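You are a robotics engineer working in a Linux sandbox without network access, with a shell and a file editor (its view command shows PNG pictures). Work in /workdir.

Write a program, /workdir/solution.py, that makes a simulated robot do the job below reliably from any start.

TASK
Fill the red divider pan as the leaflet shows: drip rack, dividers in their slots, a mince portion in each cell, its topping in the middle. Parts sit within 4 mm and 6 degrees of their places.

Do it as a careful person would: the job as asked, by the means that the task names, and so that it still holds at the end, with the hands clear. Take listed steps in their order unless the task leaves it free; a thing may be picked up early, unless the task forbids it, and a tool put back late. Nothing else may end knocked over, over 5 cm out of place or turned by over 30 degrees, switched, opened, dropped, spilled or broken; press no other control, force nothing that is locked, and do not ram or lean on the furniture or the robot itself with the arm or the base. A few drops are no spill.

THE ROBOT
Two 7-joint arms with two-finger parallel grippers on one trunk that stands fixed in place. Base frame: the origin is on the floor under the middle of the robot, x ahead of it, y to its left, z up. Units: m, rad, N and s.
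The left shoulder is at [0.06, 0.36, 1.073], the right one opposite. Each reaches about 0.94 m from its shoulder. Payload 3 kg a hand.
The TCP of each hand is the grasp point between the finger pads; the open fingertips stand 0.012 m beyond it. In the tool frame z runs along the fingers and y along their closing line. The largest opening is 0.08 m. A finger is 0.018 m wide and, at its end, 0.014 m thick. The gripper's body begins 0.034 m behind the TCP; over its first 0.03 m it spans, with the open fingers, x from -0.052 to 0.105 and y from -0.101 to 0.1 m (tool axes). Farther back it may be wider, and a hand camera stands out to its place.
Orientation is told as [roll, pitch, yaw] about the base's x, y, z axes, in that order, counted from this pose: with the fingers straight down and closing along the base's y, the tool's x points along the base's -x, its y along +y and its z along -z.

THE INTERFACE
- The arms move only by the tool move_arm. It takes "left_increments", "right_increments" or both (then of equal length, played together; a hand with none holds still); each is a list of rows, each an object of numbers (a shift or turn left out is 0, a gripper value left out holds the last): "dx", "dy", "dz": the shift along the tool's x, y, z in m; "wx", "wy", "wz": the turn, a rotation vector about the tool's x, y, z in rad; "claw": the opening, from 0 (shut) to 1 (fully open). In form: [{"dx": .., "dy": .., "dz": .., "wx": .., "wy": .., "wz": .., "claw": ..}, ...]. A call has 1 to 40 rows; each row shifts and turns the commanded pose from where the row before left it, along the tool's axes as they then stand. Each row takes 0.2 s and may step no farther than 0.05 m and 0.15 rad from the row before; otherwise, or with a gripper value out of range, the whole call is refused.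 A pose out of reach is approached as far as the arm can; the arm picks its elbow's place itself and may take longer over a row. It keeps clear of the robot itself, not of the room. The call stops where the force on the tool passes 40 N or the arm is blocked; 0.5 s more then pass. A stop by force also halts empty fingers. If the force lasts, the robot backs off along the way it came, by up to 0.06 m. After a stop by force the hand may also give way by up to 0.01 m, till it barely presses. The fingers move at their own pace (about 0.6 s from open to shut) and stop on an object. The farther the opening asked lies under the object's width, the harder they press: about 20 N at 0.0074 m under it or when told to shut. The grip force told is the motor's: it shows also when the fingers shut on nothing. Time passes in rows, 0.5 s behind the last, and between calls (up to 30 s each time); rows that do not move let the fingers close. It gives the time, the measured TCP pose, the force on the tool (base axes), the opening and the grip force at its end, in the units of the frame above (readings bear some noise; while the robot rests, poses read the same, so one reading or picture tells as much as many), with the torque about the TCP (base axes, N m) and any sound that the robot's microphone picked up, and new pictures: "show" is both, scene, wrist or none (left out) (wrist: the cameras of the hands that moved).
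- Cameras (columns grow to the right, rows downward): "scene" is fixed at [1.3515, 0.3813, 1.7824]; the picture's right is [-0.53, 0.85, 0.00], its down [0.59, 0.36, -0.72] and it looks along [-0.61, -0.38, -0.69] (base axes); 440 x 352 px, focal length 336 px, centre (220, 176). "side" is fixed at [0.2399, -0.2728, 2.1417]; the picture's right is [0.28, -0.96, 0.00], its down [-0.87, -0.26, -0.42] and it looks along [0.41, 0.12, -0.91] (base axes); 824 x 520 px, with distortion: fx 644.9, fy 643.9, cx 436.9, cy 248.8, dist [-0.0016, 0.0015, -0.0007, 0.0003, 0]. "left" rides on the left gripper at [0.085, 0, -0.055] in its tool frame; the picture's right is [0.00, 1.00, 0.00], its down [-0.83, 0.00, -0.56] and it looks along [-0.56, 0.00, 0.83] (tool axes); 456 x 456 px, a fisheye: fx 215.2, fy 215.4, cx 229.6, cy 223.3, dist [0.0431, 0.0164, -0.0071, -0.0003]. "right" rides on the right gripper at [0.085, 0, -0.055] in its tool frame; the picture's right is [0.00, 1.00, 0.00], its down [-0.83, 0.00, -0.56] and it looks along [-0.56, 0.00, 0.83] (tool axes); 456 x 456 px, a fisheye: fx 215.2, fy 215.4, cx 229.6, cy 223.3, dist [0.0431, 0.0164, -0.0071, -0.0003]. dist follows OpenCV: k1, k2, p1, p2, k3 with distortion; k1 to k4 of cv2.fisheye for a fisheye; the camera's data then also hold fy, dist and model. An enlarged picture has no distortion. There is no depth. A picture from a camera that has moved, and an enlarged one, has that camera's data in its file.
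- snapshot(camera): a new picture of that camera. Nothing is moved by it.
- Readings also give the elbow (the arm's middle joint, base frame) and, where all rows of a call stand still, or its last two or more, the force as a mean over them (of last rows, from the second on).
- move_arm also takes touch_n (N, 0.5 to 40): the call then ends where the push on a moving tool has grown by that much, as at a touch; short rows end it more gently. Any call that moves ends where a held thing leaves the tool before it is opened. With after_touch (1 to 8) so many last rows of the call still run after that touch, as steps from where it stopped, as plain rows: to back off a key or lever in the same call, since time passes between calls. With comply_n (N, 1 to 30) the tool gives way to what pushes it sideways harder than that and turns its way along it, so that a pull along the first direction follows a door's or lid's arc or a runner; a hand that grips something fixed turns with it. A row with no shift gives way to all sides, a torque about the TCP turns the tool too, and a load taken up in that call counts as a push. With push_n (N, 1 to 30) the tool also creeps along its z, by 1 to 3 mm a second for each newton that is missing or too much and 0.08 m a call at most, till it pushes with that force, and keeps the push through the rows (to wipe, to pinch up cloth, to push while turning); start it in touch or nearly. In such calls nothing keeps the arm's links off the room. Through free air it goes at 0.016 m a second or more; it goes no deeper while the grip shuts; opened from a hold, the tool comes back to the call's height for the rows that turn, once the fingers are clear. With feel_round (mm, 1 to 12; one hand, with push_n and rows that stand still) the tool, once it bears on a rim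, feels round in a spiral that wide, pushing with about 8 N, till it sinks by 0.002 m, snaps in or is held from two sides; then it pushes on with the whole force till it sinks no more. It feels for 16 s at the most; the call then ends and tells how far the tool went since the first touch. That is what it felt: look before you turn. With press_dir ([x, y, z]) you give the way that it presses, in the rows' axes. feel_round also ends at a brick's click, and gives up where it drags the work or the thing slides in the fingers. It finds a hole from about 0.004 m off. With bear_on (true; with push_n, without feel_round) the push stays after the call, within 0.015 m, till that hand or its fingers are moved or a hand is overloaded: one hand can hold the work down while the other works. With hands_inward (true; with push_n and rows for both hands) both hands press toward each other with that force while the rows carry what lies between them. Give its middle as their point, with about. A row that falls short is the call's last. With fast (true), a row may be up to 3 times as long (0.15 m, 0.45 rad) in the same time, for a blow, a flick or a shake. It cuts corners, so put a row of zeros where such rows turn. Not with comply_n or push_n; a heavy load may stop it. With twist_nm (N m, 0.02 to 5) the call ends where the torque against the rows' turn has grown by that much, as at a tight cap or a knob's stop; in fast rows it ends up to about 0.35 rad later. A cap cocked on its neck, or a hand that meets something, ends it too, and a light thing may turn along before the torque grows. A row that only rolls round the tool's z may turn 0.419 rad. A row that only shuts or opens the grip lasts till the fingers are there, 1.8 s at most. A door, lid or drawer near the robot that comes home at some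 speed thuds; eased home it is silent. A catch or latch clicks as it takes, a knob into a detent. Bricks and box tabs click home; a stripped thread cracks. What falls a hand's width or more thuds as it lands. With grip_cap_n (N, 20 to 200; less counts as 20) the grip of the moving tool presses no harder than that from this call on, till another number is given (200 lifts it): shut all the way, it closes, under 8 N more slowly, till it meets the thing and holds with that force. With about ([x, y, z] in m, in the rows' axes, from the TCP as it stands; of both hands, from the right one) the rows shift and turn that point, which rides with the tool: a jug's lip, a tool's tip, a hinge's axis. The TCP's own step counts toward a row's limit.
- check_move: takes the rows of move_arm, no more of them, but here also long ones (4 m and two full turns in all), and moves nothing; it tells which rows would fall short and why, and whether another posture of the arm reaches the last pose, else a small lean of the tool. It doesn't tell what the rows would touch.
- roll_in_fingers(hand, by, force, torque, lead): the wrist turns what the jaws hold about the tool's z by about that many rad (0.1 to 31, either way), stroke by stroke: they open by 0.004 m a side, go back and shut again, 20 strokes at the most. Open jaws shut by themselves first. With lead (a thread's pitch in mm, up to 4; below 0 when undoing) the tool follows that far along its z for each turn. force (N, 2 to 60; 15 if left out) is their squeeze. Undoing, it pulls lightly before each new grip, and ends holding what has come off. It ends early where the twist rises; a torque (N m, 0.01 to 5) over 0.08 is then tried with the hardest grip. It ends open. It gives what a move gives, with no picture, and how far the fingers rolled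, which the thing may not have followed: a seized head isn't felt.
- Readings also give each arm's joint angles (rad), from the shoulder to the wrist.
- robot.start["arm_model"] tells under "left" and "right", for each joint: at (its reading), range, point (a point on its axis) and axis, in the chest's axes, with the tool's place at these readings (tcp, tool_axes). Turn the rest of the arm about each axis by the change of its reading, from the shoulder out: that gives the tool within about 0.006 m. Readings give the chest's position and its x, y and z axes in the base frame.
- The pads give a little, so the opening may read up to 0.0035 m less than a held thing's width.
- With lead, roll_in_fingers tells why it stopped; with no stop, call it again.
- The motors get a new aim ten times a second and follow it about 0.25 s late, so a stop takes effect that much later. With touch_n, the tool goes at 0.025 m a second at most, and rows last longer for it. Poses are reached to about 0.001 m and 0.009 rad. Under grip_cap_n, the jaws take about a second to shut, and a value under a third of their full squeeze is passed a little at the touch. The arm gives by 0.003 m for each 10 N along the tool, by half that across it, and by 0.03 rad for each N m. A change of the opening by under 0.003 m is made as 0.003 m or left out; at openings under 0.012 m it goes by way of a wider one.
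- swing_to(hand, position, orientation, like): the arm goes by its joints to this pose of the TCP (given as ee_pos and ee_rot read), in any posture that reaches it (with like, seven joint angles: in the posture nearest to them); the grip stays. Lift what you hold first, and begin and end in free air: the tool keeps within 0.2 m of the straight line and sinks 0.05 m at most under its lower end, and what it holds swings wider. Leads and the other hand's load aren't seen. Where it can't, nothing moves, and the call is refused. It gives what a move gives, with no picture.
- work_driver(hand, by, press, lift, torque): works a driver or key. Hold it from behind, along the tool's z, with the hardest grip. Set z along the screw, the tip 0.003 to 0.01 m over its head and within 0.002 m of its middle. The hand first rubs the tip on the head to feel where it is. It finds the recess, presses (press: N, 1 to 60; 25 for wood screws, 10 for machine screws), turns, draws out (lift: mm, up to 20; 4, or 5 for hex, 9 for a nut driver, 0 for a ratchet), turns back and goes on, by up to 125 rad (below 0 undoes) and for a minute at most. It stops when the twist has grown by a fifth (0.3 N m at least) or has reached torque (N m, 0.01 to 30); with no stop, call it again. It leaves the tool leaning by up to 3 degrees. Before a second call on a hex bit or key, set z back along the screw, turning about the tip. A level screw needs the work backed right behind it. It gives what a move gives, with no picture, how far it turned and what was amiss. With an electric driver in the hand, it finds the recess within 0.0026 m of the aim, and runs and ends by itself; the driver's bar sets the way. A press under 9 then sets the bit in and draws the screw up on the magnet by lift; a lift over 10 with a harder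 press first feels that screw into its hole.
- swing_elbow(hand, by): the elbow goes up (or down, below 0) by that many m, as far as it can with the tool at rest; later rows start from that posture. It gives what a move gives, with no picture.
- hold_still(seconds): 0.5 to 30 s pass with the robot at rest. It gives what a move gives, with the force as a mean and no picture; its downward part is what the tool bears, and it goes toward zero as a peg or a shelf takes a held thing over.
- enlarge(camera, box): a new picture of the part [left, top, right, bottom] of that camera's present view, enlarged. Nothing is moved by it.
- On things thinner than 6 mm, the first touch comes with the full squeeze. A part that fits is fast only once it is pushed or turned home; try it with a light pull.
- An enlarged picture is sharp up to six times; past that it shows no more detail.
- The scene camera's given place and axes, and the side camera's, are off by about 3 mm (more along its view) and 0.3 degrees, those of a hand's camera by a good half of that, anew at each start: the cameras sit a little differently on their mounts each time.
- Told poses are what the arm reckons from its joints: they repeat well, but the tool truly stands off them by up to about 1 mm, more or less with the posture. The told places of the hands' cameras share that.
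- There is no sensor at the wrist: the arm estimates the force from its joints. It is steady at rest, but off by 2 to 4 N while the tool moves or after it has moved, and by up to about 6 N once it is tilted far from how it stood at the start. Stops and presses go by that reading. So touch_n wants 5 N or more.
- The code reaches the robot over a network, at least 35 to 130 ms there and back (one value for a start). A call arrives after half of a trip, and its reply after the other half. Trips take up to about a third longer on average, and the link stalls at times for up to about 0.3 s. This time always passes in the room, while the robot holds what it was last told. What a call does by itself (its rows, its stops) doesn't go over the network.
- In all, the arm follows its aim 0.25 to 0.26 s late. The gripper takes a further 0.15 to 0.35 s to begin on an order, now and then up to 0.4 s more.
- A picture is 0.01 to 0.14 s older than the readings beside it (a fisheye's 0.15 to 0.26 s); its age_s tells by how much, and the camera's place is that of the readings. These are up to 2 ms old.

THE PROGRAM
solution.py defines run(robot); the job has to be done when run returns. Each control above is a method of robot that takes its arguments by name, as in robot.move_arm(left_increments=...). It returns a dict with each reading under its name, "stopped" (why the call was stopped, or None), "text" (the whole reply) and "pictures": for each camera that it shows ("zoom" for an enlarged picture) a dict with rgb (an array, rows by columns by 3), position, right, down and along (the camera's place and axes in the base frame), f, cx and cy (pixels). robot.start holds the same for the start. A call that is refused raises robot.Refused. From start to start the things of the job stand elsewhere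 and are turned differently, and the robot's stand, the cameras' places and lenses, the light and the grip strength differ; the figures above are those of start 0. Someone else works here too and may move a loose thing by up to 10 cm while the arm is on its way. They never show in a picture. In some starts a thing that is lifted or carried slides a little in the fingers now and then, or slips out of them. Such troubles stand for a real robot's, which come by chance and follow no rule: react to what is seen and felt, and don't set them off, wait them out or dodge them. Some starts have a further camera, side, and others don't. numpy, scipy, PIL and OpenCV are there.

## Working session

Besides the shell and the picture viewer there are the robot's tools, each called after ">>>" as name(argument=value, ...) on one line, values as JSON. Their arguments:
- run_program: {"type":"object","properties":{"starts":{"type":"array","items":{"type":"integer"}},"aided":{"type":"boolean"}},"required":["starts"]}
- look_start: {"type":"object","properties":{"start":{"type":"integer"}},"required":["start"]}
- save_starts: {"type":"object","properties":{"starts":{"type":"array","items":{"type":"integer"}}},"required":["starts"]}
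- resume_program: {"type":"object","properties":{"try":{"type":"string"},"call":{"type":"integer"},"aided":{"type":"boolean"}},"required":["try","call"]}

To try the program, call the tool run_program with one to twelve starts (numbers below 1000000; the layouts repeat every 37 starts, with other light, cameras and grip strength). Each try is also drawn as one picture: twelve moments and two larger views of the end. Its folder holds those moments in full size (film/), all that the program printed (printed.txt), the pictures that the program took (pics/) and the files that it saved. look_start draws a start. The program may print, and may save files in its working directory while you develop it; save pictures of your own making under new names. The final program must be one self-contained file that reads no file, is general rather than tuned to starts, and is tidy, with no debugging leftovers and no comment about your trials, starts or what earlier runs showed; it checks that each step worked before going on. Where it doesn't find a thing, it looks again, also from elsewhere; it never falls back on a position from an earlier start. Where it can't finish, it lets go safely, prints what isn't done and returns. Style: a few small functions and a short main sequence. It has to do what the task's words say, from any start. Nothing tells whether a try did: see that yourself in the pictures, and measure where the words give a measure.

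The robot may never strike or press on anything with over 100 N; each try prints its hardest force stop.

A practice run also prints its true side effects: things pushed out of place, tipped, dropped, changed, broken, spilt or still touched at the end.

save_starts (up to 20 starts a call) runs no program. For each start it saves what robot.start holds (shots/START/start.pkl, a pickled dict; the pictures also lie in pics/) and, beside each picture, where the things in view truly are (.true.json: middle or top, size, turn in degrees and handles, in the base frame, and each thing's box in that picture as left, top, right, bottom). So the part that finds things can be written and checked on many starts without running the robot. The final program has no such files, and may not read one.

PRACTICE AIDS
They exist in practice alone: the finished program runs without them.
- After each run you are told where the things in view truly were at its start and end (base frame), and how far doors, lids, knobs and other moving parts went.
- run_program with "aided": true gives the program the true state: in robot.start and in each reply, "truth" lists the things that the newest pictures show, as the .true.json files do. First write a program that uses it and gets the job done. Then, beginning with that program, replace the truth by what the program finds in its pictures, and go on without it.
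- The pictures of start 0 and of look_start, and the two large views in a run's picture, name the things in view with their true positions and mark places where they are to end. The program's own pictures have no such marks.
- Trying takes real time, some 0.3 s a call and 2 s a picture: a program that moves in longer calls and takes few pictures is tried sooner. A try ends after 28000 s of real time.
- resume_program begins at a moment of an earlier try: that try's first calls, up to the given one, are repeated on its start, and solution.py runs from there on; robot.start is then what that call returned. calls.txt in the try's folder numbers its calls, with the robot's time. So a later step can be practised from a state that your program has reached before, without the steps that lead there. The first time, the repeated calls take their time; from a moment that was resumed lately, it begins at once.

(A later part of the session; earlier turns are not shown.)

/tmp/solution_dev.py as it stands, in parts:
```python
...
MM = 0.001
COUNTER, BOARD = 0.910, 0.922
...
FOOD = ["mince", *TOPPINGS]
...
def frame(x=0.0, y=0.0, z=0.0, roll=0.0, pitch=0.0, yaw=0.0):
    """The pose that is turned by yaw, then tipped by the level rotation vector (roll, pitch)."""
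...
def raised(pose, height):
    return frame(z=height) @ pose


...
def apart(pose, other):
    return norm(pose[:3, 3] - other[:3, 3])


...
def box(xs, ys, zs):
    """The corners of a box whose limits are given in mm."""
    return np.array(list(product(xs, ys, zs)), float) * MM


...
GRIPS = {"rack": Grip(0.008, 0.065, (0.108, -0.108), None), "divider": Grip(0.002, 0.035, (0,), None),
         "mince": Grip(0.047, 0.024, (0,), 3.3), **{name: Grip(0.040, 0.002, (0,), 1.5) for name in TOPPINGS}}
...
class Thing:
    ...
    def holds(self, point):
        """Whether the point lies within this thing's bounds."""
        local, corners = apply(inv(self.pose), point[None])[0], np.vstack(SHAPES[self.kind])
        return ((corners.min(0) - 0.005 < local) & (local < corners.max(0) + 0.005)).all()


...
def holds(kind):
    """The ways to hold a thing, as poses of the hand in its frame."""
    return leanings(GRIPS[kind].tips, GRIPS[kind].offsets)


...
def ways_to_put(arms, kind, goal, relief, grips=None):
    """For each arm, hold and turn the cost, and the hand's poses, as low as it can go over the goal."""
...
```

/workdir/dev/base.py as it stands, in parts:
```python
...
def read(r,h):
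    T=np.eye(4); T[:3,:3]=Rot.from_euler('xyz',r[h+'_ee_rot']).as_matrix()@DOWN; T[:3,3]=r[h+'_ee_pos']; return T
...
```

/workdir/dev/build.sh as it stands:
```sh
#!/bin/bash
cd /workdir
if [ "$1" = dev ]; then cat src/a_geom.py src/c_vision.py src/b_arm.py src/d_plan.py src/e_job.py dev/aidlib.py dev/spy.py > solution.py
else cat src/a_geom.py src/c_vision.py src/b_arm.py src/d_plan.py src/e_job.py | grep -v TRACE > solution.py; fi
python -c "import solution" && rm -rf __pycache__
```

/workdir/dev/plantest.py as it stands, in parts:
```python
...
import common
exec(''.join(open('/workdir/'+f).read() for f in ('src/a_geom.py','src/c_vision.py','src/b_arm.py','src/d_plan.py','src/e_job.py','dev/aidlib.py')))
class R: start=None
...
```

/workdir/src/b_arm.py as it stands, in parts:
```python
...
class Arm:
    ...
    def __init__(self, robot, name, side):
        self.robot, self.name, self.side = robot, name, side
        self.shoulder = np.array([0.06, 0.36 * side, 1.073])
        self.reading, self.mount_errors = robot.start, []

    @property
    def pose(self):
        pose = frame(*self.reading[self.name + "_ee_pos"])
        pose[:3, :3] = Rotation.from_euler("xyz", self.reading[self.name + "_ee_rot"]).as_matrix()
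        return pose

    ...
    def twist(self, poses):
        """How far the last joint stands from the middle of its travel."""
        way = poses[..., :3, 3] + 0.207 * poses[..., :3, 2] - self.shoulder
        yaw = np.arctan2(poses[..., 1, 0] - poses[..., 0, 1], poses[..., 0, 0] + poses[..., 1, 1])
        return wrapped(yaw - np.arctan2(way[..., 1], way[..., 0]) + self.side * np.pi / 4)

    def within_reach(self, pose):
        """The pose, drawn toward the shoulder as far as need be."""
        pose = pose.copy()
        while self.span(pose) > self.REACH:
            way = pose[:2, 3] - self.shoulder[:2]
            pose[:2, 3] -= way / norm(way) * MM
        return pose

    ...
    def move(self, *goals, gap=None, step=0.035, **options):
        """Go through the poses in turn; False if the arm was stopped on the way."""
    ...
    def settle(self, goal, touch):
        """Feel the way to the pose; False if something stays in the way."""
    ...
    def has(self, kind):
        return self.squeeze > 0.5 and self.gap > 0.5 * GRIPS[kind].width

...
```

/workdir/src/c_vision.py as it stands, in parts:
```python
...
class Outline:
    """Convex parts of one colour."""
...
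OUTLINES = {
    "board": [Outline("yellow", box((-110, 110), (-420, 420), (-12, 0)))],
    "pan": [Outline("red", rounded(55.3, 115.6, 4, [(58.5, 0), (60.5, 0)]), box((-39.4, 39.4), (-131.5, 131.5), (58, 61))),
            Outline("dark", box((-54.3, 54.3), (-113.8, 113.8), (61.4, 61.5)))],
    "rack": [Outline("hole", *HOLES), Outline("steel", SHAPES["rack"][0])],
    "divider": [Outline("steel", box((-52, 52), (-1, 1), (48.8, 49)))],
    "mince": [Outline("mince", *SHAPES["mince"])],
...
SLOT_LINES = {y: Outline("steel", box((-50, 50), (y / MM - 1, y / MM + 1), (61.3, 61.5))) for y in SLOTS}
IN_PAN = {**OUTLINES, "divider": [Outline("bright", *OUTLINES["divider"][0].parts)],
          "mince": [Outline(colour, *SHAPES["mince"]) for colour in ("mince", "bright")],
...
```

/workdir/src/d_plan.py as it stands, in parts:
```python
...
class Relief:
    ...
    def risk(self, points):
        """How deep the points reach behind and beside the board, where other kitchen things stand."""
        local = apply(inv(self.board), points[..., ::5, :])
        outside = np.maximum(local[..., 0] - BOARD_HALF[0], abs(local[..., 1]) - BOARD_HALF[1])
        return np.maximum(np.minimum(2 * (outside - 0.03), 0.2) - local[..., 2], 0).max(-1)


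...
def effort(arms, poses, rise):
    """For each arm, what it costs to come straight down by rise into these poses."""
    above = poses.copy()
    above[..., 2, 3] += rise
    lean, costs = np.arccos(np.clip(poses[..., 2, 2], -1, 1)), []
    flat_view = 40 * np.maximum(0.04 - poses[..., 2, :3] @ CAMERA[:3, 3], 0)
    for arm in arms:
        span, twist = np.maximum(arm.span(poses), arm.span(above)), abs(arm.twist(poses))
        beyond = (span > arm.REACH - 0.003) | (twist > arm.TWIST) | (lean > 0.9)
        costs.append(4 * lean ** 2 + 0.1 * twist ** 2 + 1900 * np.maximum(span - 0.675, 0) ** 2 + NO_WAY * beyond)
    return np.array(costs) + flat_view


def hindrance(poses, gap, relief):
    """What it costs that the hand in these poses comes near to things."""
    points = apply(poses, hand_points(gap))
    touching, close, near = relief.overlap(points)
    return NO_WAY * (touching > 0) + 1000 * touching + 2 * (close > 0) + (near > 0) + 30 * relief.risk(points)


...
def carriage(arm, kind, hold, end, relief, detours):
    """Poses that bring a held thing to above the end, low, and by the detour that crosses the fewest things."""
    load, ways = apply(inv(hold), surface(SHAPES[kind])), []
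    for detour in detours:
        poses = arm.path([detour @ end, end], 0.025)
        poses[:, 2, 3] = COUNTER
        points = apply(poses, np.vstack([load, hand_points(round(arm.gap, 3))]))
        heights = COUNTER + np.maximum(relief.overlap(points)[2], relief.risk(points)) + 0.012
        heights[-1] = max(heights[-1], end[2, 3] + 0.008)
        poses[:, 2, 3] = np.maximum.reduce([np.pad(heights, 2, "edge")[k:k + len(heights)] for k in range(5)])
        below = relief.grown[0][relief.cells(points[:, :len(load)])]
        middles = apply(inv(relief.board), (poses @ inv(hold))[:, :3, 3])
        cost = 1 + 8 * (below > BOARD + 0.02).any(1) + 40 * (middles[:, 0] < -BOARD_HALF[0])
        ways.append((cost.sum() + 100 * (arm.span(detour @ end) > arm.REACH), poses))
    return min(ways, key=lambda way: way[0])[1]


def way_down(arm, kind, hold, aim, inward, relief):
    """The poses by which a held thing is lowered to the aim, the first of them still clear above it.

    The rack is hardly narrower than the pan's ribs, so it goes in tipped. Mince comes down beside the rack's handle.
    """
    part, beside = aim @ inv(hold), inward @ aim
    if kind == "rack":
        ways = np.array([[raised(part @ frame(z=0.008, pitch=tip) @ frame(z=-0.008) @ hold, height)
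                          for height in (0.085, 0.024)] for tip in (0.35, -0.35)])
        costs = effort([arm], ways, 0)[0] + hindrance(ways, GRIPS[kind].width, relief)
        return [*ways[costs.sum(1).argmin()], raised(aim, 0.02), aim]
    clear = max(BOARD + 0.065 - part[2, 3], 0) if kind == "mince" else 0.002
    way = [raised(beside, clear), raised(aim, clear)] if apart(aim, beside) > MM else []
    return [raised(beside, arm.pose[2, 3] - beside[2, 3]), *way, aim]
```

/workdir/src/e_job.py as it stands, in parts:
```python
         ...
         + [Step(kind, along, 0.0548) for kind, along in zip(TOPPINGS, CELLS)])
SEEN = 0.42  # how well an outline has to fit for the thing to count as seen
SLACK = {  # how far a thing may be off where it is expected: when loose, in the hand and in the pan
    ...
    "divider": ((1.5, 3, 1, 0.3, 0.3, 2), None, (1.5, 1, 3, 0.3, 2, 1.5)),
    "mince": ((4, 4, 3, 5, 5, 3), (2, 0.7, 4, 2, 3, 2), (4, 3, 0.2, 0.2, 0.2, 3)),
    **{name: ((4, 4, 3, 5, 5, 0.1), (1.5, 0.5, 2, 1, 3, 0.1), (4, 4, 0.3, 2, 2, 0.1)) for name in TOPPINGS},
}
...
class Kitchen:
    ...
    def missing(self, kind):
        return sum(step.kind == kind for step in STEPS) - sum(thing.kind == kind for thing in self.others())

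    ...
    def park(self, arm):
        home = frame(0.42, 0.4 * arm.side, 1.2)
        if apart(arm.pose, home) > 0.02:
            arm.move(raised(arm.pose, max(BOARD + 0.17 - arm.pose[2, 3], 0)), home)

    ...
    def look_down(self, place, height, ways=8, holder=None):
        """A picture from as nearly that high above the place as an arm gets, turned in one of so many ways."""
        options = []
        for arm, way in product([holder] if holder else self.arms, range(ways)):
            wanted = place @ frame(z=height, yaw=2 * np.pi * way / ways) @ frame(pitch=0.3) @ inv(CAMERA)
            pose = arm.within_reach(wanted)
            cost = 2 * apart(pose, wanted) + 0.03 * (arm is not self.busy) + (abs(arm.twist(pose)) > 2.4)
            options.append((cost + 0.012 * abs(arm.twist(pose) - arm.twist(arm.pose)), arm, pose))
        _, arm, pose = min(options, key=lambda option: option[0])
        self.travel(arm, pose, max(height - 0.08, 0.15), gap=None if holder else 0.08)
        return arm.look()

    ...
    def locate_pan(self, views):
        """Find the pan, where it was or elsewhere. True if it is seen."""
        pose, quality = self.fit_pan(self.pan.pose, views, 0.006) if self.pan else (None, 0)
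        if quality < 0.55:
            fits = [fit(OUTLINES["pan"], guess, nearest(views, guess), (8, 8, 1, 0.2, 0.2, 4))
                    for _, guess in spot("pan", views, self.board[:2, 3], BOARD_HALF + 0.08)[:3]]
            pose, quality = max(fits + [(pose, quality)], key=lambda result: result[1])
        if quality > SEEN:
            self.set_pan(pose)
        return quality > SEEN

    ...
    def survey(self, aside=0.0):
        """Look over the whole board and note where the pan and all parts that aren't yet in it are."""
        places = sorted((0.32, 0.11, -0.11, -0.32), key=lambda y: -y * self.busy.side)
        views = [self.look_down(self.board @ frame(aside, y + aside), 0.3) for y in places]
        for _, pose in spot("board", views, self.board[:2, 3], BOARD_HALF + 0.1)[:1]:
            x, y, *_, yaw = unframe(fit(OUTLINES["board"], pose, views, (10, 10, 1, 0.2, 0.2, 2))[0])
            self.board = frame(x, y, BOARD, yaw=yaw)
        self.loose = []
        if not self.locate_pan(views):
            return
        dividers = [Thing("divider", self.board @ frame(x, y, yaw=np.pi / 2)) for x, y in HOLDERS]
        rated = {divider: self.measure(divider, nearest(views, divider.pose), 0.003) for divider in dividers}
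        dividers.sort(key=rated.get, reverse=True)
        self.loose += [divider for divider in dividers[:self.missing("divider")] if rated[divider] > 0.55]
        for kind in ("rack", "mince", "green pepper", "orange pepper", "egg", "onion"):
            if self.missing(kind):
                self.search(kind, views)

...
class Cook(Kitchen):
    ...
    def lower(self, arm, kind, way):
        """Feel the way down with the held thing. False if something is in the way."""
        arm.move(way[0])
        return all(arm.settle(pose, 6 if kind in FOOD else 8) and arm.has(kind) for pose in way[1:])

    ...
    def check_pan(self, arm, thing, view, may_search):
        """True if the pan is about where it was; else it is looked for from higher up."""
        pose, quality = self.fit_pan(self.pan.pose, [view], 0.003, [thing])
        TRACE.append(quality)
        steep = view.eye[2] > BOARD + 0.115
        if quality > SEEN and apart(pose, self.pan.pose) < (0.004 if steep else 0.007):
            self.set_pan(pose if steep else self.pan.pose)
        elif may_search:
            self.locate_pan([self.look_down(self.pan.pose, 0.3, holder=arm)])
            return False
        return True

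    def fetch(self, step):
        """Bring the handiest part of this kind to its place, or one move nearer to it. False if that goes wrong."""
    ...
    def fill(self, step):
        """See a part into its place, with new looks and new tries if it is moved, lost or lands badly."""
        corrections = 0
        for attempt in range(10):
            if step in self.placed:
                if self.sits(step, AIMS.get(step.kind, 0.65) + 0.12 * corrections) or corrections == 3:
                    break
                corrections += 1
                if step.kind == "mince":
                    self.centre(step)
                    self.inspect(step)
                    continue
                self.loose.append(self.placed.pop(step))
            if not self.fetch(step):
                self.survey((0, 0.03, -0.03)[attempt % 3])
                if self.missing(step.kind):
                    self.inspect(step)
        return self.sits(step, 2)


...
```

```bash
cd /workdir; python - <<'E'
import re
def sub(f,a,b):
    s=open(f).read(); assert s.count(a)==1,(f,a,s.count(a)); open(f,'w').write(s.replace(a,b))
v,p,j,a='src/c_vision.py','src/d_plan.py','src/e_job.py','src/b_arm.py'
sub(v,'''    "divider": [Outline("steel", box((-52, 52), (-1, 1), (48.8, 49)))],''','''    "divider": [Outline(colour, box((-52, 52), (-1, 1), (48.8, 49))) for colour in ("bright", "steel")],''')
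sub(v,'''"divider": [Outline("bright", *OUTLINES["divider"][0].parts)],''','''"divider": OUTLINES["divider"][:1],''')
sub(j,'rated[divider] > 0.55]','rated[divider] > 0.47]')
sub(j,'(2, 0.7, 4, 2, 3, 2), (4, 3, 0.2','(0.1, 0.1, 3, 0.3, 1, 0.3), (4, 3, 0.2')
sub(j,'(1.5, 0.5, 2, 1, 3, 0.1)','(1, 0.1, 1, 0.1, 3, 0.1)')
sub(a,'''        self.reading, self.mount_errors = robot.start, []
''','''        self.home = frame(0.36, 0.48 * side, 1.2)
        self.reading, self.mount_errors = robot.start, []
''')
sub(a,'''    def within_reach(self''','''    def trespasses(self, poses):
        """Whether the hand in these poses comes too near to the other one at its home."""
        body = poses[..., :2, 3] + 0.1 * poses[..., :2, 2]
        return norm(body - self.home[:2, 3] * (1, -1), axis=-1) < 0.3

    def within_reach(self''')
sub(p,'''(twist > arm.TWIST) | (lean > 0.9)''','''(twist > arm.TWIST) | (lean > 0.9) | arm.trespasses(poses)''')
sub(j,'''        home = frame(0.42, 0.4 * arm.side, 1.2)
        if apart(arm.pose, home) > 0.02:
            arm.move(raised(arm.pose, max(BOARD + 0.17 - arm.pose[2, 3], 0)), home)''','''        if apart(arm.pose, arm.home) > 0.02:
            arm.move(raised(arm.pose, max(BOARD + 0.17 - arm.pose[2, 3], 0)), arm.home)''')
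sub(j,'''            cost = 2 * apart(pose, wanted) + 0.03 * (arm is not self.busy) + (abs(arm.twist(pose)) > 2.4)
            options.append((cost + 0.012 * abs(arm.twist(pose) - arm.twist(arm.pose)), arm, pose))''','''            cost = 2 * apart(pose, wanted) + 0.012 * abs(arm.twist(pose) - arm.twist(arm.pose))
            cost += 0.03 * (arm is not self.busy) + (abs(arm.twist(pose)) > 2.4 or arm.trespasses(pose))
            options.append((cost, arm, pose))''')
s=open(p).read(); i=s.index('def way_down')
open(p,'w').write(s[:i]+'''ENTRIES = {  # the point (x, z) that a part is tipped about; then the tip, the shift and the height of each stage
    "rack": ((0, 0.008), [(0.35, 0, 0.085), (0.35, 0, 0.024), (0, 0, 0.02)]),
    "divider": ((0.05, 0), [(0.26, -0.004, 0.064), (0.26, -0.004, 0.042), (0.085, 0.003, 0.042), (0, 0.003, 0.037)]),
}


def way_down(arm, kind, hold, aim, inward, relief):
    """The poses by which a held thing is lowered to the aim, the first of them still clear above it.

    Rack and dividers have little room, so they go in one side first. Mince comes down beside the rack's handle.
    """
    part, beside = aim @ inv(hold), inward @ aim
    if kind in ENTRIES:
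        (x, z), stages = ENTRIES[kind]
        ways = np.array([[part @ frame(side * (x + shift), 0, z + height, pitch=side * tip) @ frame(-side * x, 0, -z)
                          for tip, shift, height in stages] for side in (1, -1)]) @ hold
        costs = effort([arm], ways, 0)[0] + hindrance(ways, GRIPS[kind].width, relief)
        return [*ways[costs.sum(1).argmin()], aim]
    clear = max(BOARD + 0.068 - part[2, 3], 0) if kind == "mince" else 0.002
    way = [raised(beside, clear), raised(aim, clear)] if apart(aim, beside) > MM else []
    return [raised(beside, arm.pose[2, 3] - beside[2, 3]), *way, aim]
''')
sub(p,'relief.risk(points)) + 0.012','relief.risk(points)) + 0.015')
sub(j,'''        """Feel the way down with the held thing. False if something is in the way."""
        arm.move(way[0])
        return all(arm.settle(pose, 6 if kind in FOOD else 8) and arm.has(kind) for pose in way[1:])''','''        """Feel the way down with the held thing. False if it catches; one that has slid in the grip lands early."""
        arm.move(way[0])
        down = all(arm.settle(pose, 6 if kind in FOOD else 8) and arm.has(kind) for pose in way[1:])
        return down or kind != "mince" and apart(arm.pose, way[-1]) < 0.014''')
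sub(j,'if quality > SEEN and apart(pose, self.pan.pose) <','if quality > CLEAR and apart(pose, self.pan.pose) <')
sub(j,'if quality < 0.55:','if quality < CLEAR:')
sub(j,'SEEN = 0.42  # how well an outline has to fit for the thing to count as seen','SEEN, CLEAR = 0.42, 0.55  # how well an outline has to fit for the thing to count as seen, and as seen for sure')
sub(j,'''        corrections = 0
        for attempt''','''        corrections, unseen = 0, self.missing(step.kind)
        for attempt''')
sub(j,'''            if not self.fetch(step):''','''            if self.missing(step.kind) > unseen or not self.fetch(step):''')
sub(j,'''        """See a part into its place, with new looks and new tries if it is moved, lost or lands badly."""''','''        """See a part into its place, with new looks and new tries if it is moved, lost or lands badly.

        While a lost part isn't found, no other one is fetched, for it may lie in the way.
        """''')
E
cat dev/plantest.py
```

```text
import sys,time; sys.path.insert(0,'/workdir/dev')
import common
exec(''.join(open('/workdir/'+f).read() for f in ('src/a_geom.py','src/c_vision.py','src/b_arm.py','src/d_plan.py','src/e_job.py','dev/aidlib.py')))
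class R: start=None
for s in (map(int,sys.argv[1:]) if sys.argv[1:] else range(37)):
    k=Cook(R); T=common.truth(s); k.board=true_board(T); things=[Thing(NAMES[t['name']],true_pose(t,k.board)) for t in T if t['name'] in NAMES]
    k.set_pan([t for t in things if t.kind=='pan'][0].pose); k.loose=[t for t in things if t.kind!='pan']; o=f'{s:2d}'; t0=time.time()
    for step in STEPS:
        o+=' '+step.kind[0]+':'
        for leg in range(5):
            goal=k.goal(step); routes=[(*route(k.arms,step.kind,t.pose,goal,k.relief(t)),t) for t in k.loose if t.kind==step.kind]
            if not routes: o+='none'; k.placed[step]=Thing(step.kind,goal); break
            cost,stop,th=min(routes,key=lambda o:o[0]+20*apart(o[2].pose,goal)); rel=k.relief(th)
            if cost>NO_WAY:
                m=best_shift(k.arms,th,rel); o+=f'SLIDE{(m[:2,3]/MM).round()}'
                x,y,*_,yaw=unframe(th.pose); th.pose=rests(th.kind,frame(x+m[0,3]*.8,y+m[1,3]*.8,yaw=yaw),k.board)[0]; continue
            costs,poses,gaps=ways_to_take(k.arms,th.kind,th.pose,rel); costs+=ways_to_put(k.arms,th.kind,goal if stop is None else stop,rel)[0].min(2,keepdims=True)
            a,h,t=np.unravel_index(costs.argmin(),costs.shape)
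            o+=f'{"LR"[a]}{abs(np.degrees(unframe(holds(th.kind)[h])[4])):.0f}'+(f'({costs.min():.0f})' if costs.min()>14 else '')
            if stop is None:
                th.pose=goal; k.loose.remove(th); k.placed[step]=th
                if step.kind=='mince':
                    for d in ((3,0),(-3,0),(0,3),(0,-3)):
                        th.pose=goal@frame(*np.array(d)*MM); o+='' if way_to_slide(k.arms,th,k.place(step)@inv(th.pose),k.relief(th)) else '!'
                    th.pose=goal
                break
            th.pose=stop
        else: k.placed[step]=Thing(step.kind,goal); o+="FAIL"
    print(o,f'{time.time()-t0:.0f}s',flush=True)
```

```bash
cd /workdir; python - <<'E'
s=open('dev/plantest.py').read()
s=s.replace("""            if stop is None:
""","""            if step.kind in ENTRIES:
                hold=holds(th.kind)[h]; c,P=ways_to_put([k.arms[a]],th.kind,goal,rel,hold[None]); W=np.array(way_down(k.arms[a],th.kind,hold,P[0,c.argmin()],np.eye(4),rel))
                c=effort([k.arms[a]],W,0)[0]+hindrance(W,GRIPS[th.kind].width,rel); o+='#%d'%c.max() if c.max()>20 else ''
            if stop is None:
""")
open('dev/plantest.py','w').write(s)
E
(python dev/plantest.py $(seq 0 18) > /tmp/p1.txt &) ; python dev/plantest.py $(seq 19 36) > /tmp/p2.txt; sleep 15; cat /tmp/p1.txt /tmp/p2.txt | cut -c1-200
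```

```text
 0 r:L10 d:L0 d:L0 d:L0 m:L0 m:L30 m:R20 m:SLIDE[-27. -47.]R10 o:L20 g:L10 e:R30 o:L10 13s
 1 r:L10 d:L0 d:L0 d:L0 m:R10(15) m:R10 m:R0 m:R0 o:R10 g:L0 e:R10 o:SLIDE[ -0. -30.]R10 17s
 2 r:L0 d:L0 d:L0 d:L0 m:R20(15) m:R10 m:R0 m:SLIDE[-27. -47.]R0 o:L0 g:L10 e:R0 o:L0 10s
 3 r:L0 d:L10 d:L10 d:L10 m:R50(19) m:R40 m:R30 m:SLIDE[-47. -27.]R30(19) o:L30 g:L10 e:L20 o:L20 14s
 4 r:L0 d:L0 d:L0 d:L0 m:R0 m:R0 m:R0 m:R0 o:R0 g:L10 e:R10 o:R10 9s
 5 r:L0 d:L0 d:L0 d:L0 m:L20(15) m:L40(14) m:R30 m:SLIDE[-27. -47.]L10 o:L10 g:L10 e:L20 o:L0 10s
 6 r:L0 d:L0 d:L0 d:L0 m:L0 m:R10 m:R0 m:R0 o:R0 g:L0 e:R10 o:R0 13s
 7 r:L0 d:L0 d:L0 d:L0 m:L10 m:L10 m:L30 m:L40(18) o:L10 g:L0 e:R50 o:L0 11s
 8 r:L0 d:L10 d:L10 d:L10 m:L10 m:R40 m:R30 m:R20 o:L20 g:L20 e:R20 o:L20 16s
 9 r:L0 d:L0 d:L0 d:L0 m:L20(14) m:L30 m:R40(17) m:R20 o:L0 g:L0 e:R20 o:L10 11s
10 r:L0 d:L0 d:L0 d:L10 m:R30(15) m:SLIDE[-27. -47.]R10 m:SLIDE[-47.  27.]R10 m:R0 o:L10 g:L10 e:R10 o:R0 12s
11 r:L0 d:L0 d:L0 d:L10 m:L0 m:R10 m:R10 m:R0 o:L30 g:L10 e:R10 o:R10 12s
12 r:L0 d:L0 d:L0 d:L0 m:R10 m:R0 m:R0 m:SLIDE[-27. -47.]R0 o:L0 g:R0 e:R20 o:R0 11s
13 r:L10 d:L0 d:L0 d:L0 m:L20(15) m:L30 m:R10L0 m:SLIDE[-27. -47.]L10 o:L0 g:L0 e:L10 o:L10 12s
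14 r:L30 d:L10 d:L10 d:L20 m:L10 m:R10L10 m:R40 m:SLIDE[-27. -47.]R30(15) o:L30 g:L20 e:L40 o:L20 16s
15 r:L10 d:L10 d:L0 d:L0 m:L30(19) m:L20 m:L40(15) m:R30(18) o:L20 g:L10 e:R30 o:L10 11s
16 r:L0 d:L0 d:L0 d:L0 m:R0(14) m:R0 m:R0 m:R30(16) o:R10 g:L0 e:R0 o:R0 12s
17 r:L10 d:L0 d:L10 d:L10 m:L0 m:R0L0 m:SLIDE[-54.   0.]R40 m:SLIDE[-54.   0.]R30(16) o:L30 g:L30 e:L40 o:L10 13s
19 r:L0 d:L0 d:L0 d:L0 m:L10 m:L30 m:R40 m:SLIDE[-27. -47.]L10 o:L10 g:L0 e:L20 o:L10 12s
20 r:L0 d:L0 d:L0 d:L10 m:L10 m:R20 m:R10 m:R10 o:L10 g:L10 e:L10 o:R10 12s
21 r:L10 d:L30 d:L10 d:L0 m:L0L50(24) m:R10L20 m:SLIDE[-47.  27.]R10 m:R10 o:L20 g:R20 e:R10 o:R0 14s
22 r:L0 d:L0 d:L0 d:L0 m:L10 m:L20 m:L40 m:SLIDE[-27. -47.]L0 o:L10 g:L20 e:L40 o:L0 9s
23 r:L10 d:L0 d:L0 d:L0 m:L10 m:L30 m:R20 m:R10 o:L0 g:L10 e:L20 o:L0 13s
24 r:L10 d:L0 d:L0 d:L10 m:L30(17) m:L40 m:R50(14) m:SLIDE[-27. -47.]L20 o:R10L0 g:L0 e:L10 o:L10 12s
25 r:L0 d:L0 d:L0 d:L0 m:L10 m:R0 m:R0 m:R10(17) o:R0 g:R10 e:R10 o:R20 11s
26 r:L0 d:L0 d:L0 d:L10 m:L40(20) m:R0L0 m:R40 m:SLIDE[-27. -47.]R20 o:L20 g:L10 e:L0 o:L10 12s
27 r:L0 d:L0 d:L0 d:L0 m:L10 m:L10 m:L40 m:R40(15) o:L0 g:R30L0 e:L10 o:L40 22s
28 r:L0 d:L0 d:L0 d:L0 m:L0 m:R0 m:R10 m:R10 o:R0 g:R0 e:R10 o:R0 10s
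29 r:L0 d:L0 d:L0 d:L10 m:R30(15) m:R10 m:SLIDE[-54.   0.]L10 m:SLIDE[-27. -47.]R0 o:L10 g:R20 e:R20 o:R0 10s
30 r:L0 d:L0 d:L10 d:L10 m:R30 m:R20 m:R10 m:SLIDE[-27. -47.]R10 o:R20 g:L0 e:L10 o:R0 11s
31 r:L0 d:L0 d:L0 d:L0 m:L0 m:R10 m:L40 m:R30L10 o:L10 g:L10 e:L10 o:L0 10s
32 r:L0 d:L0 d:L0 d:L10 m:L0 m:R20 m:R10 m:R0 o:L10 g:L0 e:R10 o:L10 10s
33 r:L0 d:L0 d:L0 d:L0 m:R10 m:R0 m:R0 m:SLIDE[-27. -47.]R0 o:R10 g:L10 e:R10 o:L10 11s
34 r:L0 d:L0 d:L0 d:L0 m:L0 m:L0 m:L0 m:R10 o:L0 g:L0 e:L0 o:L0 12s
35 r:L10 d:L0 d:L0 d:L0 m:L30(16) m:R30 m:R20 m:SLIDE[-27. -47.]R10 o:L10 g:L30 e:L0 o:L10 15s
36 r:L0 d:L0 d:L0 d:L0 m:L0 m:L20 m:L30 m:SLIDE[-54.   0.]L0 o:L0 g:L0 e:L0 o:L0 14s
```

```bash
cd /workdir; tail -1 /tmp/p1.txt; dev/build.sh dev
```

```text
18 r:L0 d:L0 d:L0 d:L0 m:L10 m:L30 m:L40 m:SLIDE[-27. -47.]L10 o:L0 g:L0 e:R40 o:L20 11s
```

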